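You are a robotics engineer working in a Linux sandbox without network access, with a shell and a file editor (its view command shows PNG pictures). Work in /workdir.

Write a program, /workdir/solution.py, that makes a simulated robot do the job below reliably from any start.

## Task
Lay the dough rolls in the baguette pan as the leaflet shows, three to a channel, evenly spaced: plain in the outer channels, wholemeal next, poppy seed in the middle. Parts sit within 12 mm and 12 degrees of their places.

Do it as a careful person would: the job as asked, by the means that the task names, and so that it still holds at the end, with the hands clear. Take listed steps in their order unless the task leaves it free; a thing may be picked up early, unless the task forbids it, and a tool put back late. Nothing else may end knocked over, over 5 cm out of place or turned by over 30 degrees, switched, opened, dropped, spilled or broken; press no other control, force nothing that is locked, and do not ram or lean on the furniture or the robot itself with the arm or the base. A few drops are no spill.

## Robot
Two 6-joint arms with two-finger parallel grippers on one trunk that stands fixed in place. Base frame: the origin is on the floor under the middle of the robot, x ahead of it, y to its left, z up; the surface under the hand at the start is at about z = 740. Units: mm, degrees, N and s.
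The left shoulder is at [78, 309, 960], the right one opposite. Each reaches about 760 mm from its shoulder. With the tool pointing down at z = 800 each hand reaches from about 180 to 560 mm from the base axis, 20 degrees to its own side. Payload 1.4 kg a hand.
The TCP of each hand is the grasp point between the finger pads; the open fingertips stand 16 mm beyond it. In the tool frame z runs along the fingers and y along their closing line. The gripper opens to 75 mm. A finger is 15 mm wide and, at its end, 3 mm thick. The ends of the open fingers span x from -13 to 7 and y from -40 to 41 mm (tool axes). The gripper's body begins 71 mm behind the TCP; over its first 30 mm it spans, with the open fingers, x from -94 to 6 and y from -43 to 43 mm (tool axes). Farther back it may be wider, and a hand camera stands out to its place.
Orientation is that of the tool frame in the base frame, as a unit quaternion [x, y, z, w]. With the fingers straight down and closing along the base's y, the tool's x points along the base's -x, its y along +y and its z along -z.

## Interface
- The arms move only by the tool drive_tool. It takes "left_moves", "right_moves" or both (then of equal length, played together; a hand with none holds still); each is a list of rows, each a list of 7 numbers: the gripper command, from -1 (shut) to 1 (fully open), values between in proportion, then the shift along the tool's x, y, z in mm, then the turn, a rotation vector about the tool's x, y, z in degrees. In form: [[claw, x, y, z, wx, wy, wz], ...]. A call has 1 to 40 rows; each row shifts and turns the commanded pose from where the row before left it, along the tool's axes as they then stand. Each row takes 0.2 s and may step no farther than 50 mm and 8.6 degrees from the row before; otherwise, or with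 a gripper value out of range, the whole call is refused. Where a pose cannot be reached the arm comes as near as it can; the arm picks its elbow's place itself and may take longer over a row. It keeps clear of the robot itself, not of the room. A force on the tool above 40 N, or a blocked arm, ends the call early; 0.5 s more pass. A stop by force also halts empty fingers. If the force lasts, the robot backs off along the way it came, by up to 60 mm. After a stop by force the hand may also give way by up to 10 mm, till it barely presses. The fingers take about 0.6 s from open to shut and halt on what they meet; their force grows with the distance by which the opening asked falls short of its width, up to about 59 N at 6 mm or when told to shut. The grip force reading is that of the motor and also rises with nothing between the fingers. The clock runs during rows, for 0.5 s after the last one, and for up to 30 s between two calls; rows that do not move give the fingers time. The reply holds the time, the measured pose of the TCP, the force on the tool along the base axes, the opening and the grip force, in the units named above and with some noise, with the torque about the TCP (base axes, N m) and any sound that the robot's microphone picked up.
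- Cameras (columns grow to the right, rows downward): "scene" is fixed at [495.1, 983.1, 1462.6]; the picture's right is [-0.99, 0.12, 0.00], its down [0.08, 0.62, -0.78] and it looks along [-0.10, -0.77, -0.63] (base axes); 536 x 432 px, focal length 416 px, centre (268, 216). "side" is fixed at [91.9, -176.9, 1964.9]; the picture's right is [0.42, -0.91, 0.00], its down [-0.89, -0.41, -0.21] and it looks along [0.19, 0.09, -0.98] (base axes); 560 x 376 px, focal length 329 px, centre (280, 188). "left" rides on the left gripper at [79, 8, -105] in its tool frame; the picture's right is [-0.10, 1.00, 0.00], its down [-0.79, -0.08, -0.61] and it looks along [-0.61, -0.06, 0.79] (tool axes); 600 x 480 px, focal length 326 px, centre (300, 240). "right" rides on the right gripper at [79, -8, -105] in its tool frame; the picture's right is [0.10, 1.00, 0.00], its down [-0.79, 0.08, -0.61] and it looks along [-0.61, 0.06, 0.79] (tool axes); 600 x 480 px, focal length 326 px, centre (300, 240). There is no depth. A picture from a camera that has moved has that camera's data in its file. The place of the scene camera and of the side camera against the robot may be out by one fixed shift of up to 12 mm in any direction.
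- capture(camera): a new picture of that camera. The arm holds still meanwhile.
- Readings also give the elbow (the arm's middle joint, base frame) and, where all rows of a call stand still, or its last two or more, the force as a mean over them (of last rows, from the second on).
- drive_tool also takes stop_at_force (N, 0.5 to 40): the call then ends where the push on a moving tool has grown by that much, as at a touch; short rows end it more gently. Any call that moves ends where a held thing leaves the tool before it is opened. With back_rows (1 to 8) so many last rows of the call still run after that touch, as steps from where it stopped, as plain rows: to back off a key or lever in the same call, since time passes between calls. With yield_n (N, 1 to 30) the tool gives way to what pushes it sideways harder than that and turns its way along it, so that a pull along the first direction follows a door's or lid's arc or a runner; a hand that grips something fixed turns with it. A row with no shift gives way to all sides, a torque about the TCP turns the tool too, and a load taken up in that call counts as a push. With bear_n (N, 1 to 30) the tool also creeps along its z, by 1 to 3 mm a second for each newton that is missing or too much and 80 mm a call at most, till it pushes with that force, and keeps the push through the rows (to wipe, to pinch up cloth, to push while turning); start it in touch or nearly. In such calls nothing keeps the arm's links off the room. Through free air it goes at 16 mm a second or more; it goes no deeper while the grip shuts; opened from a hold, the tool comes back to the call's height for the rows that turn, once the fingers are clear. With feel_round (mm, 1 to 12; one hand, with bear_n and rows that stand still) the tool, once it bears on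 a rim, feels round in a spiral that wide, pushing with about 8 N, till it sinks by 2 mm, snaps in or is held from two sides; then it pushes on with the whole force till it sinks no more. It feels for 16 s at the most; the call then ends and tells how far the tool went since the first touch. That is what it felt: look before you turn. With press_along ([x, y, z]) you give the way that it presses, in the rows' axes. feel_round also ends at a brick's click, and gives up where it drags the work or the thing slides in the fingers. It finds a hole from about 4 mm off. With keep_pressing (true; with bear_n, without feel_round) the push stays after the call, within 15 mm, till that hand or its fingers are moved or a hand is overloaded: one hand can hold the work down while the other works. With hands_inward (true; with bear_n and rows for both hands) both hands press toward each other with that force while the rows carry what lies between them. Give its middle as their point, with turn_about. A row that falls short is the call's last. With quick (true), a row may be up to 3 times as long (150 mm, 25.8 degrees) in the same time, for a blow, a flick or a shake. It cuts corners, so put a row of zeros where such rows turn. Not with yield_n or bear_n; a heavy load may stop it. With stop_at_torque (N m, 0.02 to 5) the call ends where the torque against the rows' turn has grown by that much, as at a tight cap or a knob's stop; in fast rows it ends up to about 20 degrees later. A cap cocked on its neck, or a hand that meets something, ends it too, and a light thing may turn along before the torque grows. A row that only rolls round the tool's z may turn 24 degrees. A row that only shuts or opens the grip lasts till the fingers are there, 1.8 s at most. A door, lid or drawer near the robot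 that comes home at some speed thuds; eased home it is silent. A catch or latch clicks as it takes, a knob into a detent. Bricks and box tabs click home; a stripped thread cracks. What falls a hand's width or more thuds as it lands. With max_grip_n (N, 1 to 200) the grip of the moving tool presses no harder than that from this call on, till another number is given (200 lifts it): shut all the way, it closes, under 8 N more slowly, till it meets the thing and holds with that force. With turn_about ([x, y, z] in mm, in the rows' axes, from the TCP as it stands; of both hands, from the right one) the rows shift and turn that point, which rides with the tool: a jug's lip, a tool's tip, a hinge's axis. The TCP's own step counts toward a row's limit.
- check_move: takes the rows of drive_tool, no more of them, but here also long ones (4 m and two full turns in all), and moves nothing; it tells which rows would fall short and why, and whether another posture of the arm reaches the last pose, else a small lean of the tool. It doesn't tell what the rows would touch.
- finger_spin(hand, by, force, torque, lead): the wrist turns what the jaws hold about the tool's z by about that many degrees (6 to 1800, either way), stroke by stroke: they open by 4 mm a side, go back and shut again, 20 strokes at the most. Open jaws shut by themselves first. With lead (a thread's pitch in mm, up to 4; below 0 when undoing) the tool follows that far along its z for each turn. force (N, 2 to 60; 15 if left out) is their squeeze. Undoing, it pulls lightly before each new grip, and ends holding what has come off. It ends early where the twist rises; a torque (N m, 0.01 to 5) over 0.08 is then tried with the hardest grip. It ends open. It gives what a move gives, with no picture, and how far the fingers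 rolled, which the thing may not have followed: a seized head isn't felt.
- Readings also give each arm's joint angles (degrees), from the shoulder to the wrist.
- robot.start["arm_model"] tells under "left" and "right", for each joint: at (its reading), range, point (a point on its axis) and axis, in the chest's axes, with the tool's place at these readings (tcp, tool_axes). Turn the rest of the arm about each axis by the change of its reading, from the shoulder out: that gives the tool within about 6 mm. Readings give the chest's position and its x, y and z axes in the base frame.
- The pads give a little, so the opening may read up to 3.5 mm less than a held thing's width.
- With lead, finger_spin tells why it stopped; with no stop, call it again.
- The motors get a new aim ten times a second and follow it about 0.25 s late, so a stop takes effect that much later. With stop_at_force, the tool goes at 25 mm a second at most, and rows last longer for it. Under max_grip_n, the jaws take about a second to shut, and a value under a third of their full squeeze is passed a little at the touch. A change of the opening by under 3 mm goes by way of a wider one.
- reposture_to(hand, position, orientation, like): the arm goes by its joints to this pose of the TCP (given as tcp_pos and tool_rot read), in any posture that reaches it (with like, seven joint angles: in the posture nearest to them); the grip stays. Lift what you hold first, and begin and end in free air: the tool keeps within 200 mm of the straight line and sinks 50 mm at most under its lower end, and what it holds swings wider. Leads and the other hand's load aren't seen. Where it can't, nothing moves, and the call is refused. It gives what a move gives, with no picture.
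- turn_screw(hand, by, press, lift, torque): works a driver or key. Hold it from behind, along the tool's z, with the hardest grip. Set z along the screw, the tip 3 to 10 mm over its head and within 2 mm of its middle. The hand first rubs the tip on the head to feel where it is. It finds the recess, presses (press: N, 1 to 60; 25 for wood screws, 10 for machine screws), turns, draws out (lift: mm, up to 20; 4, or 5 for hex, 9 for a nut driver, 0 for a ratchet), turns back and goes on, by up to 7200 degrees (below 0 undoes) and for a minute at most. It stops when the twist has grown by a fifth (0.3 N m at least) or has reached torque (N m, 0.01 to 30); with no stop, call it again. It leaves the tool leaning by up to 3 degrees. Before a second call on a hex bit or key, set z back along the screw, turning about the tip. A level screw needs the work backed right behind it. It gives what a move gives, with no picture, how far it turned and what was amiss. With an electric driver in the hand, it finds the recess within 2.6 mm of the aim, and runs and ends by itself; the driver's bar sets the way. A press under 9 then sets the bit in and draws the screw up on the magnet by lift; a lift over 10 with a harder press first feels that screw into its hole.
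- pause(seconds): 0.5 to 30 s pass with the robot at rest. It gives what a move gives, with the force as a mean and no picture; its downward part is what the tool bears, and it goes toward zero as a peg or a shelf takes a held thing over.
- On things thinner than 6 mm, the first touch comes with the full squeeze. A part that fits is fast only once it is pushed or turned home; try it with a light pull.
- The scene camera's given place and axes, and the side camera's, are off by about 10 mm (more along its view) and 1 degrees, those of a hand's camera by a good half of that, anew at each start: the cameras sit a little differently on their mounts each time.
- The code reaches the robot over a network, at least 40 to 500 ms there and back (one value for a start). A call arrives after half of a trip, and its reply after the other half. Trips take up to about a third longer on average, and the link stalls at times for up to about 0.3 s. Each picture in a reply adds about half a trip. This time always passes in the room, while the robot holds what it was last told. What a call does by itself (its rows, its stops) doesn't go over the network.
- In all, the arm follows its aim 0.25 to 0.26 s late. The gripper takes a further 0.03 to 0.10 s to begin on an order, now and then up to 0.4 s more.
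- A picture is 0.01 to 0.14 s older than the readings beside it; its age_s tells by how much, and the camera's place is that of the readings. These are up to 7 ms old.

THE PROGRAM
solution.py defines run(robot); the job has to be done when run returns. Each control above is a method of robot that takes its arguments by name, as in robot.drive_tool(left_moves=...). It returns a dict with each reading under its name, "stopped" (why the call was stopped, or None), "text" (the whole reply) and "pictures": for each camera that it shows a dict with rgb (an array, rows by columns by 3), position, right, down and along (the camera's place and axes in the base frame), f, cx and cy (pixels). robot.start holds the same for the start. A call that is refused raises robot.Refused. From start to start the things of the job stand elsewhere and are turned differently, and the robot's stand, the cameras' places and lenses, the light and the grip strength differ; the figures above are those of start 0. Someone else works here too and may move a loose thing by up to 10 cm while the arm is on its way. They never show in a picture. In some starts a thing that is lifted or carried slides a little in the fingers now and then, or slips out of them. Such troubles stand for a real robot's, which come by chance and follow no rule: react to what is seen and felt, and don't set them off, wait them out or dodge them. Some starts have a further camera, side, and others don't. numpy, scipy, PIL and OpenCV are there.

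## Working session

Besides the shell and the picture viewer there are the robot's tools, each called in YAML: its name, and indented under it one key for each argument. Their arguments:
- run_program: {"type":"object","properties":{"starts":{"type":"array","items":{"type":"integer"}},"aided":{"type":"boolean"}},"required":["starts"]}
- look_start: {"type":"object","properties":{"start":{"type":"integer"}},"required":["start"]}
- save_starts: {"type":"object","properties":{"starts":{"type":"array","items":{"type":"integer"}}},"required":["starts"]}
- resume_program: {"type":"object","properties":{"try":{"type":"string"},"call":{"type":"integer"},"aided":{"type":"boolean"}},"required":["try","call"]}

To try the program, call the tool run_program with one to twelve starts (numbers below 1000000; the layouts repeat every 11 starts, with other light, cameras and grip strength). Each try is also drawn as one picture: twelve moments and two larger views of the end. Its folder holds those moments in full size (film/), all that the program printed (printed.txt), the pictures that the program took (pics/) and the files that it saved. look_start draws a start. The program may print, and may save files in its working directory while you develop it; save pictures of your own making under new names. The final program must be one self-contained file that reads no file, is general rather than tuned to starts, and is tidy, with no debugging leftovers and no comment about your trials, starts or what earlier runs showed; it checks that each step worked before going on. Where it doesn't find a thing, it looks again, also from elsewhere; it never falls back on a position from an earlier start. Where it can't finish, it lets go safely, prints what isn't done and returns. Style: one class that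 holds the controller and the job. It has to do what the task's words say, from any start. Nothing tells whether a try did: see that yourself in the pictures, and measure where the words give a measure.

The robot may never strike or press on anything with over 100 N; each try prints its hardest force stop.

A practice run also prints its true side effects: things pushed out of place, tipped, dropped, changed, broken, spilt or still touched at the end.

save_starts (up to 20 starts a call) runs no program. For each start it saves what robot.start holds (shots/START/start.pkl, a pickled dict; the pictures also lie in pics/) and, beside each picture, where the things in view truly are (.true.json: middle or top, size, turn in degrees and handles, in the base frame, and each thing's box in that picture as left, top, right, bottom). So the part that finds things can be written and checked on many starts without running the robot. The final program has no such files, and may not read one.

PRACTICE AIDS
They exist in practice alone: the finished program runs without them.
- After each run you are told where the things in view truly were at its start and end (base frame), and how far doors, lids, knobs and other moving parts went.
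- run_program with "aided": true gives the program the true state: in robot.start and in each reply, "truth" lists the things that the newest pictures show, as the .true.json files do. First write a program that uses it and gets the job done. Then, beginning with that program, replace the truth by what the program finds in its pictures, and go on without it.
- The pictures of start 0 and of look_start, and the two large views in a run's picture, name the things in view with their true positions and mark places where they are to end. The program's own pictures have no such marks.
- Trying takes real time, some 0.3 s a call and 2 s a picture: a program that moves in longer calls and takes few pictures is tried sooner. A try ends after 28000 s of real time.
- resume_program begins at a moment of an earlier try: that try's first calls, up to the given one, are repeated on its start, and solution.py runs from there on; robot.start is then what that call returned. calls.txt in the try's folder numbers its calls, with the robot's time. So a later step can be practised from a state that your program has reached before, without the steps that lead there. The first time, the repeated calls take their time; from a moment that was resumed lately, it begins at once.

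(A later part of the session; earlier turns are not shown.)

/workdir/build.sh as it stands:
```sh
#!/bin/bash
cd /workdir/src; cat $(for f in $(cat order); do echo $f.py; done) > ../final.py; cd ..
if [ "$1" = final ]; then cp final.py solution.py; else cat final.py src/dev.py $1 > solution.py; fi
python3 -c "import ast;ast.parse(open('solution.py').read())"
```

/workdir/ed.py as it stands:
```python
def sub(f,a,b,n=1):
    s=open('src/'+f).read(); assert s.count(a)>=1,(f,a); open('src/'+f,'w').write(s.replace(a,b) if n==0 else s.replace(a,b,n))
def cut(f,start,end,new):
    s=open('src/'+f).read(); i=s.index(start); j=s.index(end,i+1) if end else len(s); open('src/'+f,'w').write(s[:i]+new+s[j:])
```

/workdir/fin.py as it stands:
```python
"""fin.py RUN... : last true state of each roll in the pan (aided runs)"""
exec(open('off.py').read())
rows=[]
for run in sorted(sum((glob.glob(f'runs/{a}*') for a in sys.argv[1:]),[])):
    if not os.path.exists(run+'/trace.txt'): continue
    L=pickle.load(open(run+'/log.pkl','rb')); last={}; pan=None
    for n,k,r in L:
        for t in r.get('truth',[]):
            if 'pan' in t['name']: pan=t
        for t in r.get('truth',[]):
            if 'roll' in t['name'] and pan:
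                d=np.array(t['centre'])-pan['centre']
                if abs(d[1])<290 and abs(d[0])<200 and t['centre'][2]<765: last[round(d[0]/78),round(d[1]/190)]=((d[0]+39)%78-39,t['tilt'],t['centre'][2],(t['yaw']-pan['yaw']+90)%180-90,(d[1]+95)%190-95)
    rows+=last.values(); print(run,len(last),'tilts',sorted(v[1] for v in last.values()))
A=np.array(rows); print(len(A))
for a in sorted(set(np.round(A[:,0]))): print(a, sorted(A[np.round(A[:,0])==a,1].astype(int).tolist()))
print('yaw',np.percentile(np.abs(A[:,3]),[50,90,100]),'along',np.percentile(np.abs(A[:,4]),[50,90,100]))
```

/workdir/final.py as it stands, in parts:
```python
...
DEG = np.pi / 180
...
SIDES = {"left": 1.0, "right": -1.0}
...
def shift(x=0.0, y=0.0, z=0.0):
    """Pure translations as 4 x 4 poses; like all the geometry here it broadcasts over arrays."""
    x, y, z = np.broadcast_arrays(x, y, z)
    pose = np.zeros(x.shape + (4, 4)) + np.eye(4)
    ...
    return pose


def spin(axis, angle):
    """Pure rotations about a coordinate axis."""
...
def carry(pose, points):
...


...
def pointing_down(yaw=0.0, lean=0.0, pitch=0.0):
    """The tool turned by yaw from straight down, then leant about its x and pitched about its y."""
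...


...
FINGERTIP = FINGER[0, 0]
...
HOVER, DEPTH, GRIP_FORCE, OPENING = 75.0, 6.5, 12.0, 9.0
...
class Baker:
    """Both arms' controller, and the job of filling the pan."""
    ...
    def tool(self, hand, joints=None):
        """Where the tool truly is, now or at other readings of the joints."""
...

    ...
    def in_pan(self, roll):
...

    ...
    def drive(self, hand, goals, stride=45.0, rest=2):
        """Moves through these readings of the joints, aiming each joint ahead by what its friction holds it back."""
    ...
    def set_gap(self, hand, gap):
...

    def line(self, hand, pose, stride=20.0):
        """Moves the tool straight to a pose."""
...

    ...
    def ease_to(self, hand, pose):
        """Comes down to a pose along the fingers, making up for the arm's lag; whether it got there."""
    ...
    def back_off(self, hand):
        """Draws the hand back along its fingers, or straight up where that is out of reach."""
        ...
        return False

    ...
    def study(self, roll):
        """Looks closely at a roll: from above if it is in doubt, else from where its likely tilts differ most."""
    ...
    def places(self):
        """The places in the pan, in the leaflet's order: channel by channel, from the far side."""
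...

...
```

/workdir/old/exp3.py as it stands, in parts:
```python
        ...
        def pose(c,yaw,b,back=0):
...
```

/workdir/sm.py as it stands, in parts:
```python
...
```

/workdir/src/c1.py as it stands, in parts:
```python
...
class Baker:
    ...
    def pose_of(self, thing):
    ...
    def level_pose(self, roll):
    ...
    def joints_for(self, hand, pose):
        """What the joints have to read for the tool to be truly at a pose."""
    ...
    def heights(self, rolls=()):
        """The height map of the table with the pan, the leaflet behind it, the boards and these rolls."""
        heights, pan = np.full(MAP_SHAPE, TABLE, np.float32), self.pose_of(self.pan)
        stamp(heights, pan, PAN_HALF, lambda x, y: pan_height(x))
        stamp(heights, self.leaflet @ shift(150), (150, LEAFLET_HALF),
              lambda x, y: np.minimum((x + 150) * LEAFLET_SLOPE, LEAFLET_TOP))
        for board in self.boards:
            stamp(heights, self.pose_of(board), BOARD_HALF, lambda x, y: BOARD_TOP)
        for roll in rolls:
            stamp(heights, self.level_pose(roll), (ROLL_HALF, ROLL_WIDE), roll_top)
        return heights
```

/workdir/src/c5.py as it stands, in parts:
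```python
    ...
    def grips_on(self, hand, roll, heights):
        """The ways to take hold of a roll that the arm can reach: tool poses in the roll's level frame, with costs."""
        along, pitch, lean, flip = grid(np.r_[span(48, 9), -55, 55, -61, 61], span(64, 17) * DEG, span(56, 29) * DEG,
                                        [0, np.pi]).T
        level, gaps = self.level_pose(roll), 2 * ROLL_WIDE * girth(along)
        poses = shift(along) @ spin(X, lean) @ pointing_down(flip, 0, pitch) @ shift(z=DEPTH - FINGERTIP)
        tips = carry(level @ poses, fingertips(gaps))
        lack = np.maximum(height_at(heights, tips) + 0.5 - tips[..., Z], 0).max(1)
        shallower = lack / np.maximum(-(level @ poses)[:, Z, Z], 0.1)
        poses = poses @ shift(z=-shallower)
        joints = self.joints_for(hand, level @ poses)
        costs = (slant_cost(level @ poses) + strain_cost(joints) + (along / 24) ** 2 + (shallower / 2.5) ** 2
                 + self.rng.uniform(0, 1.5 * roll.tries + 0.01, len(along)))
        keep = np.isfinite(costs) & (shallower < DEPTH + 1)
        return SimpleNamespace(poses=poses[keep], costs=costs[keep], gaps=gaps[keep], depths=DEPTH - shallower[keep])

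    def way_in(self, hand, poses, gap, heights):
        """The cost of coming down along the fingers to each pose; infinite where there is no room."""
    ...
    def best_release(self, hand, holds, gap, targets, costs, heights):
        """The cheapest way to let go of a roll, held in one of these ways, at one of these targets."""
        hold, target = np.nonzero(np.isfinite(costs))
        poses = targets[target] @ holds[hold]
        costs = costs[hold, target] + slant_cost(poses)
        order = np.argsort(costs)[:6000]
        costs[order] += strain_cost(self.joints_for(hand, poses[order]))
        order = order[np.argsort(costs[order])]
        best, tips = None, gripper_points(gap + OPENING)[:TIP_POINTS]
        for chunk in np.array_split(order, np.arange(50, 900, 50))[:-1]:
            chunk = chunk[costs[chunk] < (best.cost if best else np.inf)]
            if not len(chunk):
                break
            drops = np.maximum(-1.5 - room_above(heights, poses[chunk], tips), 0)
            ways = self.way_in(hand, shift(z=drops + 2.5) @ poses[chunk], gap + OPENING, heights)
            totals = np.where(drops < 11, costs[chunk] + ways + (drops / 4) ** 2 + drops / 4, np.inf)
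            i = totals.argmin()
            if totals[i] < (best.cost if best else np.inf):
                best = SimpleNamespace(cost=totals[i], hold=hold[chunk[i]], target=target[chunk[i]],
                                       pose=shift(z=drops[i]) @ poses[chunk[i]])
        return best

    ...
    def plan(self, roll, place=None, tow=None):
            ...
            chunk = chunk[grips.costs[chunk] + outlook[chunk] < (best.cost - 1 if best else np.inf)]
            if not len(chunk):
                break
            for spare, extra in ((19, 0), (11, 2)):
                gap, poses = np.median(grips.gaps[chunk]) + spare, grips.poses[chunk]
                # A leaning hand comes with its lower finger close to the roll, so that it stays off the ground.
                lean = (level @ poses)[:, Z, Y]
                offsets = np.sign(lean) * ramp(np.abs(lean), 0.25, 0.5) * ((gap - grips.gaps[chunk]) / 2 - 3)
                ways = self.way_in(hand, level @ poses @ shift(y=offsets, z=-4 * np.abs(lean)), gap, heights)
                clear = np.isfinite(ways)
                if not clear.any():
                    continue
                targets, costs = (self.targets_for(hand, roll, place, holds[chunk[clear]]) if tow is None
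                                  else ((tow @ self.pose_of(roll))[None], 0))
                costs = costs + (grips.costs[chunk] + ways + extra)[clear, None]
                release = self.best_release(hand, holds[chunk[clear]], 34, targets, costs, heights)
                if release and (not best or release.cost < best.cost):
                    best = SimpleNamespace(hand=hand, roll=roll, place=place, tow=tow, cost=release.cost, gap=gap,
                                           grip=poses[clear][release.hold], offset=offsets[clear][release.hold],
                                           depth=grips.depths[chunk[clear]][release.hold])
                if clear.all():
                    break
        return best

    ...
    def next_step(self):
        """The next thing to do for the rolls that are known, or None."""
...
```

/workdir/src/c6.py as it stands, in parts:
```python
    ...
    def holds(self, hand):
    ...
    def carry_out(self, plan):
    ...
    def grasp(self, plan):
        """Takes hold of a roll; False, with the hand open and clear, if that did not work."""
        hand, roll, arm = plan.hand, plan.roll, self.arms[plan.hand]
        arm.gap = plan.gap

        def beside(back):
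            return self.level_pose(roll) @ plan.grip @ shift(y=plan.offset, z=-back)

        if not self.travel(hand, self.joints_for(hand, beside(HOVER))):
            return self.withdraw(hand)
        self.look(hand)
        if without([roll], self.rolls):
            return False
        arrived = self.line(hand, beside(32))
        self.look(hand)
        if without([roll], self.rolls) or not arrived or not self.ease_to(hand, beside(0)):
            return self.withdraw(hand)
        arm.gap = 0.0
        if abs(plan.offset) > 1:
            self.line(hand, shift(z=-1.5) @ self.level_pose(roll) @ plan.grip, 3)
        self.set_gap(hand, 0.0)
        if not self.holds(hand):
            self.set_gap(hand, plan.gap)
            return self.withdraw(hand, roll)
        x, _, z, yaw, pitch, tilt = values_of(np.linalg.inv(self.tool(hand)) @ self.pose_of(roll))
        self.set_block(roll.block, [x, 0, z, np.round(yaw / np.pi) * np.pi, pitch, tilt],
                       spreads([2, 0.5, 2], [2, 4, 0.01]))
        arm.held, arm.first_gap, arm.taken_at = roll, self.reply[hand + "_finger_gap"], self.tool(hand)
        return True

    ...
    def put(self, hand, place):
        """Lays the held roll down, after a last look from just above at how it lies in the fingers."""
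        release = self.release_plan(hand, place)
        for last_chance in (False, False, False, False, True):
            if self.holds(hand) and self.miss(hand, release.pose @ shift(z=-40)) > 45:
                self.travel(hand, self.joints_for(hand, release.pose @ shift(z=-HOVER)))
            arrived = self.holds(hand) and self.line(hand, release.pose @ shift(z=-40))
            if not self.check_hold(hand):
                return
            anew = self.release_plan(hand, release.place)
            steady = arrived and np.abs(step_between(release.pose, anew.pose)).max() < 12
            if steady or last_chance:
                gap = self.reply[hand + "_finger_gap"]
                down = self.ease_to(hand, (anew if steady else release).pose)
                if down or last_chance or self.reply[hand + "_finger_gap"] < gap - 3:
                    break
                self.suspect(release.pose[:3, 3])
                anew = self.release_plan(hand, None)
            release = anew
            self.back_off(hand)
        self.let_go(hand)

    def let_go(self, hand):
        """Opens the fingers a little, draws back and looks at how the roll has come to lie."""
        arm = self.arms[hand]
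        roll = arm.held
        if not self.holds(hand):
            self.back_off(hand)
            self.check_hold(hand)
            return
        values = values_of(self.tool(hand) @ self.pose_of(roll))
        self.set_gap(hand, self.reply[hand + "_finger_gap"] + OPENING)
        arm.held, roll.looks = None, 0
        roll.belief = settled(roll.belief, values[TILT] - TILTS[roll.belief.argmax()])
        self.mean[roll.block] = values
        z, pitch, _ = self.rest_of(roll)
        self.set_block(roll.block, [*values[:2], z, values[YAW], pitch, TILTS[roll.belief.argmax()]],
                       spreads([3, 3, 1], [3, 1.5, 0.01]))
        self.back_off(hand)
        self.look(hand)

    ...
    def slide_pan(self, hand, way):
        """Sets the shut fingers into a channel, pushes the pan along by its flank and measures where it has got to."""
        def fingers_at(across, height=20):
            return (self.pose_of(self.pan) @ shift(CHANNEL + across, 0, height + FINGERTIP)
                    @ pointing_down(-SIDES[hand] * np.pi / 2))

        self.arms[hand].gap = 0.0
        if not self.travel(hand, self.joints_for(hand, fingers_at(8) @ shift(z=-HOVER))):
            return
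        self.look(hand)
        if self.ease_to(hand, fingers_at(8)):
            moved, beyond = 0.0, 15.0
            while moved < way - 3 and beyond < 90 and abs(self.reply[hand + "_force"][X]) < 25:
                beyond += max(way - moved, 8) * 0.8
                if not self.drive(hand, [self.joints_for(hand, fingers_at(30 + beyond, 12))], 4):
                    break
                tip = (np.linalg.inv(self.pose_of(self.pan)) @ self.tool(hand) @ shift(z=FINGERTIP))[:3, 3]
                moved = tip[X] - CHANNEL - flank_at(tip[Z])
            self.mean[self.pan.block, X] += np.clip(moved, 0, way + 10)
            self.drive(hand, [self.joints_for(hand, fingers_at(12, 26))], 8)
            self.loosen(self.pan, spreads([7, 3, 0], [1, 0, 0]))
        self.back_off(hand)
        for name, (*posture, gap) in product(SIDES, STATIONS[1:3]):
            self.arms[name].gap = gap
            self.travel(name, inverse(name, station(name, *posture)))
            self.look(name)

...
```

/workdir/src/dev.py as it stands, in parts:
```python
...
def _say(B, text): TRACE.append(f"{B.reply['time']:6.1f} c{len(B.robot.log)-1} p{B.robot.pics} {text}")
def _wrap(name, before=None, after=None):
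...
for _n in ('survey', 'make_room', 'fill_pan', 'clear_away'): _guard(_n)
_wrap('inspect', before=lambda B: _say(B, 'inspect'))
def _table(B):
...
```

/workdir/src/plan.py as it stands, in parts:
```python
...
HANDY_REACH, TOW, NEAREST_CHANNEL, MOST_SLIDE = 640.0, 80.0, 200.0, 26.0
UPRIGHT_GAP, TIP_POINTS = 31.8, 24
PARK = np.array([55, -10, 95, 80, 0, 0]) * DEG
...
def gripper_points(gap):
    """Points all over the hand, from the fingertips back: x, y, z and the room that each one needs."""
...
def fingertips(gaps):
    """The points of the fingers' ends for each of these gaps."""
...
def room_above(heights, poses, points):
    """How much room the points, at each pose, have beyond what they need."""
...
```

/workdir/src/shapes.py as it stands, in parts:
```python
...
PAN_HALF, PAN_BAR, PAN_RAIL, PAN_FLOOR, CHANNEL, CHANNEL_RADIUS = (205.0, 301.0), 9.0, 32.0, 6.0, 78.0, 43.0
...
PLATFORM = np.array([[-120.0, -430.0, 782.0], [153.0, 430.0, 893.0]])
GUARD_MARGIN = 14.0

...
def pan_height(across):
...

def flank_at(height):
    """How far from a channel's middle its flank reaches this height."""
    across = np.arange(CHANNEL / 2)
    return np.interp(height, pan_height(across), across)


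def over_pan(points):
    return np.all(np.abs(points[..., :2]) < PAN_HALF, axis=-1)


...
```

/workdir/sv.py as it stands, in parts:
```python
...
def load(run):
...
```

```bash
cd /workdir && python3 sm.py 025 && python3 fin.py 025 && python3 rel2.py 025 | head -1
```

```text
== runs/025_start12 1065.8 c515 p166 e plans 18 studies 8 seeks 56 forget 6 Not done: no roll lies right in channel 4 at 0 mm
c26 map pan [424.9 83.4] y-0.6 true [429.0, 85.0, 757.0] rolls 14
c44 forget wh[413 -254 765] y-3 p-3 t0(0.11) |err[23.2 95.9 -0.5] y87 T1
c52 forget pl[604 -33 768] y90 p0 t-0(0.11) |err[17.6 294.4 3 ] y14 T1
c118 forget po[753 596 761] y17 p9 t-0(0.23) |err[-0.4 -0.1 0.7] y0 T12
 STOP call 132 None left hand out of reach, approached as far as the arm can: row 1 (row 1: the arm can't take that pose from this posture; short by 0.0 mm and 3.0 degree
c188 forget po[751 596 761] y17 p10 t0(0.65) |err[-1.6 0.3 1.1] y0 T12
c190 pick False gap 50.3
c198 PLAN left po[751 596 762] y17 p10 t0(0.47) |err[-2.4 0.2 1.2] y0 T12 -> tow try1 cost18.4 s-69 lean24 pitch-41 depth6.5 gap49
c214 PLAN left po[674 565 765] y14 p0 t-0(0.95) |err[-2.5 -0.1 0.1] y1 T1 -> board try2 cost39.0 s-18 lean4 pitch-39 depth6.5 gap54
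c268 PLAN left po[494 540 765] y85 p-0 t0(0.99) |err[0.3 -0.9 -0.2] y-0 T1 -> 8 try3 cost3.1 s-12 lean-4 pitch-0 depth6.5 gap55
c368 forget pl[758 390 755] y21 p-3 t-24(0.71) |err[0 -1 0.2] y-0 T31
c368 no step; rolls 13 todo [11, 14]
c370 PLAN left pl[757 389 755] y20 p-3 t0(0.81) |err[-0.5 -1.7 0.5] y-1 T31 -> board try0 cost16.2 s-30 lean-12 pitch-42 depth6.5 gap54
c393 PLAN left pl[405 546 765] y-7 p0 t0(0.99) |err[-0.3 1.6 0.2] y1 T1 -> 14 try1 cost2.8 s-13 lean0 pitch-8 depth6.5 gap55
c412 no step; rolls 14 todo [11]
c418 no step; rolls 14 todo [11]
c424 no step; rolls 14 todo [11]
c426 no step; rolls 14 todo [11]
c428 no step; rolls 14 todo [11]
c431 no step; rolls 14 todo [11]
c433 no step; rolls 14 todo [11]
c436 no step; rolls 14 todo [11]
c439 no step; rolls 14 todo [11]
c441 no step; rolls 14 todo [11]
c443 no step; rolls 14 todo [11]
c445 no step; rolls 14 todo [11]
c447 no step; rolls 14 todo [11]
c450 no step; rolls 14 todo [11]
c453 no step; rolls 14 todo [11]
c455 no step; rolls 14 todo [11]
c457 no step; rolls 14 todo [11]
c459 no step; rolls 14 todo [11]
c461 no step; rolls 14 todo [11]
c463 no step; rolls 14 todo [11]
c465 no step; rolls 14 todo [11]
c467 no step; rolls 14 todo [11]
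c469 no step; rolls 14 todo [11]
c471 no step; rolls 14 todo [11]
c473 no step; rolls 14 todo [11]
c475 no step; rolls 14 todo [11]
c477 no step; rolls 14 todo [11]
c479 no step; rolls 14 todo [11]
c481 no step; rolls 14 todo [11]
c483 no step; rolls 14 todo [11]
c485 no step; rolls 14 todo [11]
== runs/025_start17 1187.5 c492 p155 e plans 17 studies 6 seeks 52 forget 1 Not done: no roll lies right in channel 3 at 0 mm
c26 map pan [376.8 -55.3] y0.2 true [380.0, -55.0, 757.0] rolls 13
 STOP call 237 None left hand out of reach, approached as far as the arm can: row 1 (row 1: the arm can't take that pose from this posture; short by 0.0 mm and 3.0 degree
 STOP call 274 stopped in row 7 (right hand): the held thing left the tool 
c276 forget wh[-32 0 30] y0 p24 t-151(0.99) |err[-336.2 -132 -729.8] y-88 T4
c288 PLAN right wh[689 -406 753] y118 p1 t0(0.96) |err[1.5 1.3 -0.6] y-0 T143 -> 11 try1 cost14.5 s-6 lean24 pitch-30 depth4.0 gap55
c294 ease False miss[5 0.1 10 ] [696.6 -410.9 774.5] lean25 pitch-30 F[1.5 0.6 1.1]
c296 pick False gap 55.5
c296 PLAN right wh[693 -405 754] y123 p1 t0(0.98) |err[1 1.8 0.6] y1 T143 -> 11 try2 cost15.3 s6 lean24 pitch-30 depth5.1 gap55
c338 PLAN right pl[475 -471 766] y91 p-0 t4(1.00) |err[15.9 -1.1 0.7] y-1 T1 -> 13 try1 cost2.1 s12 lean-4 pitch0 depth6.5 gap55
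 STOP call 357 stopped in row 3 (right hand): the force on the tool passed its limit at 40 N (the readings are from after the stop); the commanded pose is now the measure
c378 no step; rolls 14 todo [8]
c381 no step; rolls 14 todo [8]
c383 no step; rolls 14 todo [8]
c385 no step; rolls 14 todo [8]
c387 no step; rolls 14 todo [8]
c390 no step; rolls 14 todo [8]
c392 no step; rolls 14 todo [8]
c395 no step; rolls 14 todo [8]
c397 no step; rolls 14 todo [8]
c399 no step; rolls 14 todo [8]
c402 no step; rolls 14 todo [8]
c405 no step; rolls 14 todo [8]
c407 no step; rolls 14 todo [8]
c409 no step; rolls 14 todo [8]
c412 no step; rolls 14 todo [8]
c414 no step; rolls 14 todo [8]
c417 no step; rolls 14 todo [8]
c421 no step; rolls 14 todo [8]
c424 no step; rolls 14 todo [8]
c426 no step; rolls 14 todo [8]
c428 no step; rolls 14 todo [8]
c431 no step; rolls 14 todo [8]
c433 no step; rolls 14 todo [8]
c435 no step; rolls 14 todo [8]
c437 no step; rolls 14 todo [8]
c440 no step; rolls 14 todo [8]
c442 no step; rolls 14 todo [8]
c444 no step; rolls 14 todo [8]
c447 no step; rolls 14 todo [8]
c452 no step; rolls 14 todo [8]
c455 no step; rolls 14 todo [8]
c457 no step; rolls 14 todo [8]
c460 no step; rolls 14 todo [8]
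c462 no step; rolls 14 todo [8]
c465 no step; rolls 14 todo [8]
== runs/025_start19  820.9 c441 p121 e plans 19 studies 6 seeks 6 forget 1 Not done: no roll lies right in channel 1 at 190 mm
c26 map pan [429.2 95.3] y-0.1 true [430.0, 95.0, 757.0] rolls 14
c122 forget wh[509 -415 765] y90 p0 t-0(0.97) |err[67.3 -65.8 0.1] y-0 T1
c122 pick False gap 55.0
 STOP call 179 stopped in row 5 (left hand): the force on the tool passed its limit at 40 N (the readings are from after the stop); the commanded pose is now the measured
c181 ease False miss[-18.3 -1 20.6] [402.7 250.8 795 ] lean31 pitch0 F[-0.7 -0.6 1.7]
c190 PLAN left po[453 532 765] y118 p-0 t0(0.99) |err[1.9 -0.5 -0.1] y0 T1 -> 6 try1 cost0.9 s-12 lean-0 pitch0 depth6.5 gap55
c252 PLAN left wh[765 471 753] y107 p2 t32(1.00) |err[1.8 0.1 -1.8] y1 T31 -> board try0 cost62.4 s-42 lean52 pitch-17 depth0.6 gap49
c276 PLAN left wh[431 529 766] y-175 p-4 t32(0.94) |err[0.5 2 1 ] y-1 T1 -> board try1 cost5.4 s13 lean-16 pitch-3 depth6.5 gap55
c302 PLAN left wh[431 542 765] y180 p0 t4(1.00) |err[1.4 1.6 -0.4] y-0 T3 -> 9 try2 cost1.3 s0 lean-4 pitch-0 depth6.5 gap55
c343 PLAN right wh[441 -350 765] y89 p0 t0(1.00) |err[-0.7 -1 -0.1] y-1 T1 -> 11 try1 cost5.0 s13 lean0 pitch-8 depth6.5 gap47
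 STOP call 424 stopped in row 2 (right hand): the force on the tool passed its limit at 40 N (the readings are from after the stop); the commanded pose is now the measure
c428 no step; rolls 15 todo [0]
c440 no step; rolls 15 todo [0]
== runs/025_start21  794.1 c437 p121 e plans 19 studies 7 seeks 6 forget 1 All rolls lie in their places.
c26 map pan [429.1 -54.9] y0.2 true [430.0, -55.0, 757.0] rolls 12
 STOP call 160 None right hand out of reach, approached as far as the arm can: row 1 (row 1: the arm can't take that pose from this posture; short by 0.0 mm and 4.0 degre
c186 PLAN right po[774 -458 754] y119 p1 t0(0.82) |err[-0.5 -1 0.3] y1 T143 -> board try0 cost29.4 s22 lean36 pitch-32 depth-0.1 gap54
c208 PLAN right po[446 -500 766] y93 p-0 t0(0.96) |err[-0.3 3.4 0.6] y1 T143 -> 7 try1 cost0.8 s0 lean4 pitch0 depth6.5 gap55
c246 PLAN left po[682 245 758] y161 p-7 t-48(0.92) |err[-0.4 2 0.6] y0 T41 -> board try1 cost17.4 s6 lean20 pitch-30 depth6.5 gap55
c272 PLAN left po[528 362 765] y-90 p-0 t0(0.99) |err[0.7 0.8 -0.5] y-0 T3 -> 8 try2 cost3.9 s13 lean-0 pitch-8 depth6.5 gap55
c293 PLAN left wh[768 440 753] y100 p4 t64(0.99) |err[0.5 0.8 -1.2] y0 T31 -> board try0 cost60.5 s-50 lean-56 pitch-0 depth4.9 gap52
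 STOP call 307 stopped in row 5 (left hand): the held thing left the tool 
c309 forget wh[-48 0 18] y-179 p-10 t-60(0.72) |err[-479.6 51.1 -741.1] y-88 T10
c348 PLAN left wh[507 353 765] y80 p-0 t0(1.00) |err[0.3 1.1 -0.4] y-0 T3 -> 11 try1 cost2.8 s-0 lean4 pitch-0 depth6.5 gap55
c423 no step; rolls 15 todo []
c436 no step; rolls 15 todo []
runs/025_start12 14 tilts [2, 4, 5, 6, 6, 6, 8, 8, 9, 9, 10, 10, 11, 13]
runs/025_start17 14 tilts [2, 5, 6, 7, 7, 8, 8, 9, 11, 11, 11, 11, 13, 156]
runs/025_start19 15 tilts [2, 5, 6, 6, 7, 7, 7, 10, 10, 11, 11, 11, 13, 13, 14]
runs/025_start21 15 tilts [3, 5, 5, 9, 9, 9, 9, 10, 10, 10, 13, 13, 13, 13, 131]
58
-3.0 [2]
-2.0 [5, 5, 7, 9, 13]
-1.0 [4, 5, 8, 9, 9, 10, 10, 11, 11, 11, 11, 13, 13, 13, 13, 13, 156]
0.0 [2, 6, 6, 6, 7, 8, 8, 8, 9, 9, 9, 10, 10, 11]
1.0 [2, 5, 6, 6, 7, 7, 9, 10, 10, 10, 11, 11, 11, 13, 14, 131]
2.0 [3, 5, 6, 13]
3.0 [7]
yaw [1.  2.3 5. ] along [2. 4. 8.]
55 mean [3.  2.  8.2 8.  8.  8.5 3.5]
```

```bash
cd /workdir && cat > exp12.py <<'E'

def _fill(B):
    R = B.robot; out = []
    def truth(p):
        return min((t for t in B.reply['truth'] if 'roll' in t['name']), key=lambda t: np.linalg.norm(np.array(t['centre']) - p))
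    rng = np.random.default_rng(1)
    for hand, x0, number in (('left', 440, 6), ('right', 390, 4)):
        side = SIDES[hand]
        roll = min(B.rolls, key=lambda r: abs(B.mean[r.block, X] - x0) + 1e3 * (B.mean[r.block, Y] * side < 0))
        place = B.places()[number]; roll.kind_was = roll.kind
        plan = B.plan(roll, place); B.carry_out(plan)
        pan = [t for t in R.truth if 'pan' in t['name']][0]; cx = pan['centre'][0] + (2 - place.channel) * 78
        home = place.pose[:3, 3].copy(); arm = B.arms[hand]
        yaw = np.pi / 2 * np.sign(-B.tool(hand)[Y, X])
        def at(dx, dz, lean=0, depth=6.5):
            return shift(home[0] + dx, home[1], home[2] + dz) @ spin(Y, lean * DEG) @ pointing_down(yaw) @ shift(z=depth - FINGERTIP)
        for i in range(45):
            depth = [6.5, 3.5][i % 2]
            B.set_gap(hand, 46.0); B.line(hand, at(0, 25)); B.ease_to(hand, at(0, 0, 0, depth)); before = truth(home)
            gap = B.set_gap(hand, 0.0); after = truth(home)
            if not B.holds(hand): break
            B.line(hand, at(0, 25, 0, depth)); B.line(hand, at(0, 25, 22, depth))
            lean = -np.arcsin(B.tool(hand)[X, Z]) / DEG
            signed = truth(home)['tilt'] - lean
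            want_x, want_t, want_z = rng.choice([-4, -2, 0, 2, 4]), rng.choice([-6, 0, 0, 6]), rng.choice([-2, 2])
            lean = float(np.clip(want_t - signed, -25, 25))
            B.line(hand, at(want_x, 12, lean, depth)); B.line(hand, at(want_x, 8, lean, depth))
            c = np.array(truth(home)['centre']); ex, ez = c[0] - cx - want_x, c[2] - 761 - 8
            B.line(hand, at(want_x - ex, want_z - ez, lean, depth), 5); B.line(hand, at(want_x - ex, want_z - ez, lean, depth), 5)
            a = truth(home); F = B.reply[hand + '_force']; held_t = signed - np.arcsin(B.tool(hand)[X, Z]) / DEG
            B.set_gap(hand, gap + OPENING); b = truth(home)
            B.line(hand, at(want_x - ex, 25, lean, depth)); c = truth(home)
            pan = [t for t in B.reply['truth'] if 'pan' in t['name']][0]; cx = pan['centre'][0] + (2 - place.channel) * 78
            out.append(dict(hand=hand, i=i, depth=depth, before=before['tilt'], gripped=after['tilt'], gap=gap, signed=signed, held_t=held_t, want=(want_x, want_t, want_z), F=F,
                            a=(a['centre'][0] - cx, a['centre'][2] - 761, a['tilt'], a['yaw']), b=(b['centre'][0] - cx, b['centre'][2] - 761, b['tilt'], b['yaw']), c=(c['centre'][0] - cx, c['tilt'])))
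            _pickle.dump(out, open('exp.pkl', 'wb'))
            if c['tilt'] > 30: break
        B.back_off(hand)
Baker.fill_pan = _fill
E
./build.sh exp12.py
```

```text
(no output)
```

run_program:
  starts: [0]
  aided: true

```text
start 0: the program ran to its end; ended at 202 s after 106 calls; force stops 1, the hardest at 40 N; side effects: none; picture: runs/026_start0/film.png
truly, at the start (base frame, mm): five channel baguette pan middle [380.0, -5.0, 757.0], turned -90.0 degrees; plain dough roll middle [238.0, 413.0, 767.0], turned -86.0 degrees; poppy seed dough roll middle [296.0, 414.0, 767.0], turned -88.0 degrees; wholemeal dough roll middle [354.0, 422.0, 767.0], turned -86.0 degrees; plain dough roll middle [413.0, 427.0, 767.0], turned -86.0 degrees; wholemeal dough roll middle [727.0, 319.0, 756.0], turned 67.0 degrees; wholemeal dough roll middle [494.0, 397.0, 767.0], turned 72.0 degrees; plain dough roll middle [588.0, 433.0, 767.0], turned -88.0 degrees; poppy seed dough roll middle [664.0, 514.0, 767.0], turned -65.0 degrees; wholemeal dough roll middle [220.0, -440.0, 767.0], turned 84.0 degrees; plain dough roll middle [284.0, -427.0, 767.0], turned -92.0 degrees; plain dough roll middle [343.0, -427.0, 767.0], turned -95.0 degrees; poppy seed dough roll middle [401.0, -435.0, 767.0], turned -96.0 degrees; wholemeal dough roll middle [460.0, -433.0, 767.0], turned -94.0 degrees; plain dough roll middle [518.0, -442.0, 767.0], turned -92.0 degrees; wholemeal dough roll middle [654.0, -407.0, 767.0], turned -51.0 degrees
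truly, at the end (base frame, mm): five channel baguette pan middle [381.0, -5.0, 757.0], turned -90.0 degrees; plain dough roll middle [238.0, 413.0, 767.0], turned -86.0 degrees; poppy seed dough roll middle [296.0, 414.0, 767.0], turned -88.0 degrees; wholemeal dough roll middle [354.0, 422.0, 767.0], turned -86.0 degrees; plain dough roll middle [412.0, 427.0, 767.0], turned -88.0 degrees; wholemeal dough roll middle [727.0, 319.0, 756.0], turned 67.0 degrees; wholemeal dough roll middle [494.0, 397.0, 767.0], turned 72.0 degrees; plain dough roll middle [588.0, 433.0, 767.0], turned -88.0 degrees; poppy seed dough roll middle [664.0, 514.0, 767.0], turned -65.0 degrees; wholemeal dough roll middle [220.0, -440.0, 767.0], turned 84.0 degrees; plain dough roll middle [284.0, -427.0, 767.0], turned -92.0 degrees; plain dough roll middle [343.0, -427.0, 767.0], turned -95.0 degrees; poppy seed dough roll middle [462.0, -212.0, 761.0], turned -91.0 degrees; wholemeal dough roll middle [460.0, -433.0, 767.0], turned -94.0 degrees; plain dough roll middle [518.0, -442.0, 767.0], turned -92.0 degrees; wholemeal dough roll middle [654.0, -407.0, 767.0], turned -51.0 degrees
Not done: no roll lies right in channel 1 at 190 mm, channel 1 at -190 mm, channel 1 at 0 mm, channel 2 at 190 mm, channel 2 at -190 mm, channel 2 at 0 mm, channel 3 at 190 mm, channel 3 at -190 mm, channel 3 at 0 mm, channel 4 at 190 mm, channel 4 at -190 mm, channel 4 at 0 mm, channel 5 at 190 mm, channel 5 at -190 mm, channel 5 at 0 mm
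```

```bash
cd /workdir && tail -n 32 runs/026_start0/trace.txt | cut -c1-190; ls runs/026_start0
```

```text
  79.7 c36 p14   pick True gap 33.2
   STOP call 37 stopped in row 7 (left hand): the held thing left the tool; the commanded pose is now the measured one 
  84.0 c39 p14   forget pl[ 2.  0. 10.] y-180 p8 t-180(1.00) |err[-236.1 -413.  -755. ] y86 T1
  85.6 c40 p14   gap 75 -> 75.1
  85.6 c41 p15   look l n14 [fi100 wh100 wh100 po100 pl100 pl97 po67 bo88] pl[413. 427. 765.] y93 p-1 t0(0.88) |err[1.1 0.4 0.1] y1 T3
  89.9 c42 p15   gap 46 -> 46.8
   STOP call 44 stopped in row 4 (left hand): the force on the tool passed its limit at 40 N (the readings are from after the stop); the commanded pose is now the measured one 
  97.8 c46 p15   ease False miss[ 1.6  1.9 12.8] [380.4 187.6 781.6] lean-0 pitch0 F[ 0.2  0.2 -0.8]
 101.6 c47 p15   gap 0 -> 0.0
 109.9 c51 p16   look r n14 [fi92 po100* pl100 wh100 pl100 pl98 wh96 bo45] po[ 401. -434.  765.] y85 p0 t0(1.00) |err[ 0.3  0.9 -0.1] y1 T1
 112.8 c53 p17   look r n14 [fi88 po100* pl100 wh98 pl100 pl98 wh100 bo33] po[ 401. -434.  765.] y85 p0 t0(1.00) |err[ 0.2  0.6 -0.1] y1 T1
 116.5 c55 p17   ease True miss[0.8 1.  0.4] [ 402.  -433.4  775. ] lean0 pitch-0 F[ 0.4 -0.4  2.3]
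 119.2 c56 p17   gap 0 -> 32.7
 119.2 c56 p17   pick True gap 32.7
 121.3 c58 p18   look r n14 [fi76 po100* pl100 wh100 pl100 pl98 wh95 bo55] po[ 400. -434.  836.] y84 p-0 t0(1.00) |err[-0.1  1.3 -0.8] y0 T1
 127.3 c61 p19   look r n14 [fi68 po90* pl100 wh100 wh100 pa80 bo31] po[ 455. -196.  797.] y90 p0 t1(1.00) |err[ 0.4  0.5 -1.3] y0 T1
 131.8 c63 p19   ease True miss[-0.6 -0.6  1.6] [ 457.9 -192.   769.7] lean0 pitch0 F[ 0.6 -1.1  5.1]
 133.1 c64 p19   gap 42 -> 41.6
 135.5 c66 p20   look r n14 [fi88 po64* wh88 pl100 wh100 pa70 bo83] po[ 458. -196.  756.] y89 p-3 t-0(0.98) |err[ 1.2 -1.5 -3.2] y-1 T9
 137.7 c67 p20   gap 46 -> 45.9
 145.7 c72 p20   ease False miss[-1.5  0.6  7.3] [ 457.7 -193.3  776.2] lean-0 pitch0 F[-0.8 -0.2  8.5]
 147.7 c73 p20   gap 0 -> 31.7
 159.0 c80 p20   gap 41 -> 40.6
 161.8 c82 p20   gap 46 -> 45.7
 169.0 c87 p20   ease True miss[-1.9 -1.   4.5] [ 457.3 -194.9  776.3] lean-0 pitch0 F[-2.3 -1.3  8. ]
 171.1 c88 p20   gap 0 -> 31.7
 180.6 c94 p20   gap 41 -> 40.4
 183.6 c96 p20   gap 46 -> 46.0
 191.2 c101 p20   ease False miss[0.6 2.7 7.5] [ 459.8 -191.2  776.3] lean0 pitch1 F[-3.2  0.1  7.1]
 193.4 c102 p20   gap 0 -> 31.4
 198.4 c105 p20   gap 40 -> 40.4
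 202.3 c106 p20 estimated offsets 4:[-0.5 -2.5]
calls.txt
exp.pkl
film
film.png
log.pkl
pics
printed.txt
solution.py
trace.txt
```

```bash
cd /workdir && python3 - <<'E'
import pickle,numpy as np
for o in pickle.load(open('runs/026_start0/exp.pkl','rb')): print(o)
L=pickle.load(open('runs/026_start0/log.pkl','rb'))
for i in list(range(33,48))+list(range(61,106)):
    n,k,r=L[i]
    if 'right_tcp_pos' not in r: continue
    h='left' if i<50 else 'right'; p=np.array(r[h+'_tcp_pos'])
    t=min((t for t in r['truth'] if 'roll' in t['name']),key=lambda t:np.linalg.norm(t['centre']-p))
    print(i,p,'F',r[h+'_force'],'gap',r[h+'_finger_gap'],t['centre'],t['tilt'],t['yaw'])
E
```

```text
{'hand': 'right', 'i': 0, 'depth': 6.5, 'before': 9, 'gripped': 11, 'gap': 31.7, 'signed': np.float64(-11.491420995163644), 'held_t': np.float64(0.10671807229542196), 'want': (np.int64(0), np.int64(0), np.int64(2)), 'F': [-2.0, -1.1, -1.8], 'a': (0.0, 3.0, 3, -92.0), 'b': (-2.0, 0.0, 8, -91.0), 'c': (-2.0, 8)}
{'hand': 'right', 'i': 1, 'depth': 3.5, 'before': 8, 'gripped': 9, 'gap': 31.7, 'signed': np.float64(8.546520553328381), 'held_t': np.float64(-4.784710879036357), 'want': (np.int64(4), np.int64(-6), np.int64(-2)), 'F': [-6.4, -1.3, 4.5], 'a': (1.0, 1.0, 23, -90.0), 'b': (2.0, 0.0, 25, -90.0), 'c': (2.0, 25)}
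{'hand': 'right', 'i': 2, 'depth': 6.5, 'before': 25, 'gripped': 22, 'gap': 31.4, 'signed': np.float64(-19.104958350304297), 'held_t': np.float64(2.0), 'want': (np.int64(4), np.int64(6), np.int64(-2)), 'F': [-3.6, -0.3, -0.3], 'a': (6.0, 21.0, 2, -90.0), 'b': (4.0, 0.0, 31, -92.0), 'c': (4.0, 31)}
33 [410.6 435.5 769.9] F [-0.8, 0.4, 1.3] gap 55.4 [413.0, 427.0, 767.0] 1 -86.0
34 [408.7 433.4 766.9] F [-5.1, -2.7, 2.1] gap 55.4 [413.0, 427.0, 767.0] 1 -86.0
35 [413.1 434.6 769.2] F [-0.8, -0.8, -1.8] gap 55.4 [413.0, 427.0, 767.0] 1 -86.0
36 [413.6 434.7 769.4] F [-1.8, 0.5, 1.2] gap 33.2 [414.0, 428.0, 767.0] 1 -86.0
37 [412.  439.9 839.7] F [0.8, 0.1, -0.3] gap 15.9 [412.0, 427.0, 767.0] 3 -88.0
38 [412.3 439.5 839.6] F [0.1, 0.5, 0.1] gap 0.1 [412.0, 427.0, 767.0] 3 -88.0
39 [412.3 439.5 839.6] F [0.1, -0.5, -0.3] gap 0.1 [412.0, 427.0, 767.0] 3 -88.0
40 [412.3 439.5 839.6] F [0.4, -0.9, -0.1] gap 75.1 [412.0, 427.0, 767.0] 3 -88.0
42 [412.4 439.4 839.6] F [0.2, 0.6, -0.3] gap 46.8 [412.0, 427.0, 767.0] 3 -88.0
43 [379.9 187.1 790.2] F [-3.0, 2.0, 0.3] gap 46.8 [354.0, 422.0, 767.0] 1 -86.0
44 [380.2 187.8 777.6] F [1.5, 0.1, -0.4] gap 46.8 [354.0, 422.0, 767.0] 1 -86.0
45 [380.2 187.9 777.6] F [-0.2, 0.1, 0.0] gap 46.8 [354.0, 422.0, 767.0] 1 -86.0
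46 [380.2 187.9 777.6] F [0.2, 0.2, -0.8] gap 46.8 [354.0, 422.0, 767.0] 1 -86.0
47 [380.4 188.1 777.6] F [-0.1, -0.2, -0.2] gap 0.0 [354.0, 422.0, 767.0] 1 -86.0
62 [ 454.1 -192.1  772.8] F [-1.1, -0.5, 1.4] gap 32.7 [456.0, -196.0, 767.0] 1 -90.0
63 [ 455.9 -191.7  769.2] F [0.6, -1.1, 5.1] gap 32.7 [458.0, -195.0, 764.0] 2 -90.0
64 [ 455.7 -188.9  774.4] F [-0.9, 0.0, 6.4] gap 41.6 [457.0, -195.0, 761.0] 9 -90.0
65 [ 457.3 -190.2  847.9] F [0.0, 0.3, -2.2] gap 42.1 [457.0, -195.0, 761.0] 9 -90.0
67 [ 457.5 -190.3  848.4] F [1.7, 0.7, -2.3] gap 45.9 [457.0, -195.0, 761.0] 9 -90.0
68 [ 455.3 -196.2  790.3] F [0.2, 0.1, 1.4] gap 45.9 [457.0, -195.0, 761.0] 9 -90.0
69 [ 455.6 -194.3  777.5] F [-0.4, 0.3, 1.5] gap 45.9 [457.0, -195.0, 761.0] 9 -90.0
70 [ 456.1 -195.9  776.3] F [-1.1, -0.1, 7.2] gap 45.6 [457.0, -195.0, 761.0] 9 -90.0
71 [ 456.3 -194.2  776.3] F [0.5, 0.3, 8.0] gap 45.1 [457.0, -195.0, 761.0] 9 -90.0
72 [ 456.1 -194.   776.1] F [-0.8, -0.2, 8.5] gap 45.1 [457.0, -195.0, 761.0] 9 -90.0
73 [ 455.4 -194.1  769.5] F [1.3, -0.3, 5.0] gap 31.7 [457.0, -195.0, 761.0] 11 -91.0
74 [ 455.2 -195.7  789.4] F [0.5, 0.5, -1.9] gap 31.7 [457.0, -197.0, 779.0] 10 -91.0
75 [ 461.5 -195.4  792.1] F [-6.4, 0.4, -1.1] gap 31.5 [461.0, -195.0, 782.0] 10 -91.0
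76 [ 455.8 -196.9  776.2] F [4.8, -0.2, -1.5] gap 31.7 [457.0, -199.0, 766.0] 3 -92.0
77 [ 458.8 -196.4  775.6] F [-5.6, -0.9, -0.1] gap 31.7 [460.0, -198.0, 767.0] 3 -92.0
78 [ 455.5 -196.6  772.5] F [3.9, 0.1, -1.3] gap 31.7 [457.0, -199.0, 763.0] 3 -92.0
79 [ 457.3 -196.3  773.8] F [-2.0, -1.1, -1.8] gap 31.7 [458.0, -198.0, 764.0] 3 -92.0
80 [ 453.8 -196.3  775.1] F [-0.3, -0.4, -1.0] gap 40.6 [456.0, -198.0, 761.0] 8 -91.0
81 [ 454.8 -196.4  789.4] F [0.4, -1.5, -2.1] gap 40.6 [456.0, -198.0, 761.0] 8 -91.0
82 [ 454.8 -196.2  789.7] F [0.9, 0.4, -1.2] gap 45.7 [456.0, -198.0, 761.0] 8 -91.0
83 [ 454.8 -197.   791.2] F [5.4, -0.6, -1.8] gap 45.7 [456.0, -198.0, 761.0] 8 -91.0
84 [ 455.8 -197.4  779.3] F [1.9, -0.7, 2.2] gap 45.7 [456.0, -198.0, 761.0] 8 -91.0
85 [ 455.1 -195.4  776.7] F [-0.8, -0.4, 4.7] gap 45.5 [456.0, -198.0, 761.0] 8 -91.0
86 [ 455.2 -195.6  775.9] F [0.9, -0.3, 8.2] gap 44.7 [456.0, -198.0, 761.0] 8 -91.0
87 [ 455.3 -195.6  776. ] F [-2.3, -1.3, 8.0] gap 44.8 [456.0, -198.0, 761.0] 8 -91.0
88 [ 454.5 -197.3  769.7] F [-0.3, -0.3, 4.5] gap 31.7 [456.0, -198.0, 761.0] 9 -91.0
89 [ 455.7 -196.1  792.8] F [-0.3, -1.3, -2.8] gap 31.7 [458.0, -198.0, 782.0] 9 -91.0
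90 [ 454.  -197.4  779.8] F [3.7, -0.8, -2.6] gap 31.7 [457.0, -199.0, 771.0] 22 -91.0
91 [ 453.1 -196.6  773.6] F [0.0, -0.7, 2.0] gap 31.7 [457.0, -199.0, 766.0] 23 -91.0
92 [ 456.6 -198.   770. ] F [-5.6, -0.9, 1.7] gap 31.7 [460.0, -198.0, 762.0] 23 -90.0
93 [ 456.4 -196.2  769.9] F [-6.4, -1.3, 4.5] gap 31.7 [460.0, -198.0, 762.0] 23 -90.0
94 [ 459.3 -195.1  772.5] F [-6.1, -0.9, 5.1] gap 40.4 [461.0, -197.0, 761.0] 25 -90.0
95 [ 466.3 -194.4  795.3] F [0.0, 0.8, -2.7] gap 40.9 [461.0, -197.0, 761.0] 25 -90.0
96 [ 466.5 -194.5  795.5] F [-0.1, -0.7, -2.9] gap 46.0 [461.0, -197.0, 761.0] 25 -90.0
97 [ 456.  -194.4  791.3] F [-4.6, -0.2, 0.1] gap 46.0 [461.0, -197.0, 761.0] 25 -90.0
98 [ 457.  -193.8  778.4] F [-0.2, 0.6, 1.1] gap 45.9 [461.0, -197.0, 761.0] 25 -90.0
99 [ 458.2 -191.7  776.6] F [-0.3, -0.6, 5.3] gap 45.3 [461.0, -197.0, 761.0] 25 -90.0
100 [ 458.4 -192.2  776.1] F [-2.7, 1.8, 6.5] gap 45.0 [461.0, -197.0, 761.0] 25 -90.0
101 [ 458.  -192.2  776.1] F [-3.2, 0.1, 7.1] gap 44.9 [461.0, -197.0, 761.0] 25 -90.0
102 [ 458.4 -193.7  769.3] F [-3.5, -0.3, 3.1] gap 31.4 [460.0, -198.0, 761.0] 22 -89.0
103 [ 455.2 -195.9  790.4] F [-1.0, 0.0, -3.7] gap 31.4 [457.0, -200.0, 780.0] 21 -89.0
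104 [ 465.1 -195.4  792.5] F [-3.6, -0.3, -0.3] gap 31.3 [465.0, -200.0, 782.0] 2 -90.0
105 [ 461.3 -195.3  794.1] F [-5.4, -0.7, 0.5] gap 40.4 [463.0, -200.0, 761.0] 31 -92.0
```

```bash
cd /workdir && cat > e23.py <<'E'
from ed import *
cut('shapes.py','def flank_at(','def over_pan(','''def pan_guard(across):
    """How high fingers have to stay over the pan: its flanks stop them sooner than the bare curve would."""
    off_middle = np.abs((across + CHANNEL / 2) % CHANNEL - CHANNEL / 2)
    return np.maximum(pan_height(across), np.minimum(off_middle - FLANK_FOOT, PAN_RAIL - 1))


''')
sub('shapes.py','GUARD_MARGIN = 14.0','GUARD_MARGIN, FLANK_FOOT = 14.0, 4.6')
sub('c1.py','lambda x, y: pan_height(x))','lambda x, y: pan_guard(x))')
sub('c6.py','moved = tip[X] - CHANNEL - flank_at(tip[Z])','moved = tip[X] - CHANNEL - FLANK_FOOT - tip[Z]')
sub('c6.py','fingers_at(30 + beyond, 12)','fingers_at(23 + beyond, 12)')
sub('c5.py','tips = carry(level @ poses, fingertips(gaps))','tips = carry(level @ poses, fingertips(gaps - PAD_GIVE))')
sub('plan.py','UPRIGHT_GAP, TIP_POINTS = 31.8, 24','UPRIGHT_GAP, PAD_GIVE, TIP_POINTS = 31.8, 2.5, 24')
sub('c5.py','best, tips = None, gripper_points(gap + OPENING)[:TIP_POINTS]','best, tips = None, gripper_points(gap)[:TIP_POINTS]')
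sub('c5.py','''np.maximum(-1.5 - room_above(heights, poses[chunk], tips), 0)
            ways = self.way_in(hand, shift(z=drops + 2.5) @''','''np.maximum(-room_above(heights, poses[chunk], tips), 0)
            ways = self.way_in(hand, shift(z=drops + 1 + OPENING / 2) @''')
sub('c5.py','''                ways = self.way_in(hand, level @ poses @ shift(y=offsets, z=-4 * np.abs(lean)), gap, heights)
''','''                entries = level @ poses @ shift(y=offsets, z=-4 * np.abs(lean))
                # In a channel the open fingers come to stand on its flanks, and slide down these as they close.
                slides = np.clip(-room_above(heights, entries, gripper_points(gap)[:TIP_POINTS]), 0, 8 * self.in_pan(roll))
                ways = self.way_in(hand, shift(z=slides) @ entries, gap, heights) + slides / 3
''')
sub('c5.py','depth=grips.depths[chunk[clear]][release.hold])','depth=grips.depths[chunk[clear]][release.hold], slide=slides[clear][release.hold])')
sub('c6.py','return self.level_pose(roll) @ plan.grip @ shift(y=plan.offset, z=-back)','return shift(z=plan.slide) @ self.level_pose(roll) @ plan.grip @ shift(y=plan.offset, z=-back)')
sub('c6.py','''        arm.gap = 0.0
        if abs(plan.offset) > 1:''','''        if plan.slide:
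            self.line(hand, shift(z=-plan.slide - 5) @ beside(0), 3)
        arm.gap = 0.0
        if abs(plan.offset) > 1 and not plan.slide:''')
sub('c6.py','''                down = self.ease_to(hand, (anew if steady else release).pose)
''','''                down = self.ease_to(hand, (anew if steady else release).pose)
                if down and steady and anew.place:
                    self.seat(hand, anew.pose)
''')
sub('c6.py','''    def let_go(self, hand):''','''    def seat(self, hand, pose):
        """Rocks the held roll sideways under a light push, so that it sinks to the middle of its channel.

        Let go against one flank, it would roll down that and end up tilted."""
        x, y, _ = self.pose_of(self.pan)[:3, :1] * [0, 3, -3, 2, -2, 0, 0]
        self.drive(hand, self.joints_for(hand, shift(x, y, [-5, -6, -6, -6, -6, -6, -2]) @ pose), 4)

    def let_go(self, hand):''')
sub('dev.py','''_wrap('inspect',''','''def _true_roll(B, p): return min((t for t in B.reply.get('truth', []) if 'roll' in t['name']), key=lambda t: np.linalg.norm(np.array(t['centre']) - p), default=None)
def _state(B, hand, tag):
    t = _true_roll(B, B.tool(hand)[:3, 3])
    if t: _say(B, f"  {tag} T{t['tilt']} at {t['centre']} tool {B.tool(hand)[:3,3]} F{np.array(B.reply[hand+'_force'])}")
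_wrap('seat', before=lambda B, hand, pose: _state(B, hand, 'seat0'), after=lambda B, r, hand, pose: _state(B, hand, 'seat1'))
_wrap('back_off', before=lambda B, hand: _state(B, hand, 'back') if not B.arms[hand].held else None)
_wrap('inspect',''')
E
python3 e23.py && cat > exp13.py <<'E'

def _fill(B):
    global DEPTH
    for i in range(22):
        DEPTH = [6.5, 4.0][i % 2]
        B.rolls = [r for r in B.rolls if B.mean[r.block, X] < 680]
        for r in B.rolls:
            if B.in_pan(r): r.tries = 99; r.looks = 99
        step = B.next_step()
        if not step: break
        B.carry_out(step) if step.hand else B.study(step.roll)
Baker.fill_pan = _fill
E
./build.sh exp13.py; python3 t_p.py 3 6
```

```text
3 7 000111222333444 wh[683. 465.]>3 c12 s-14 l-28 p-7 d5 g55 e38; wh[ 675. -294.]>5 c11 s40 l12 p-23 d6 g55 e44; wh[ 195. -386.]>10 c19 s-24 l20 p-0 d6 g46 e146; wh[666. 326.]>B c14 s7 l-12 p-31 d6 g46 e45 LEFT [] []
6 4 000111222333444 po[756. 384.]>B c46 s42 l24 p-36 d6 g54 e42; wh[ 709. -418.]>B c59 s5 l28 p-21 d4 g54 e35 LEFT [] []
```

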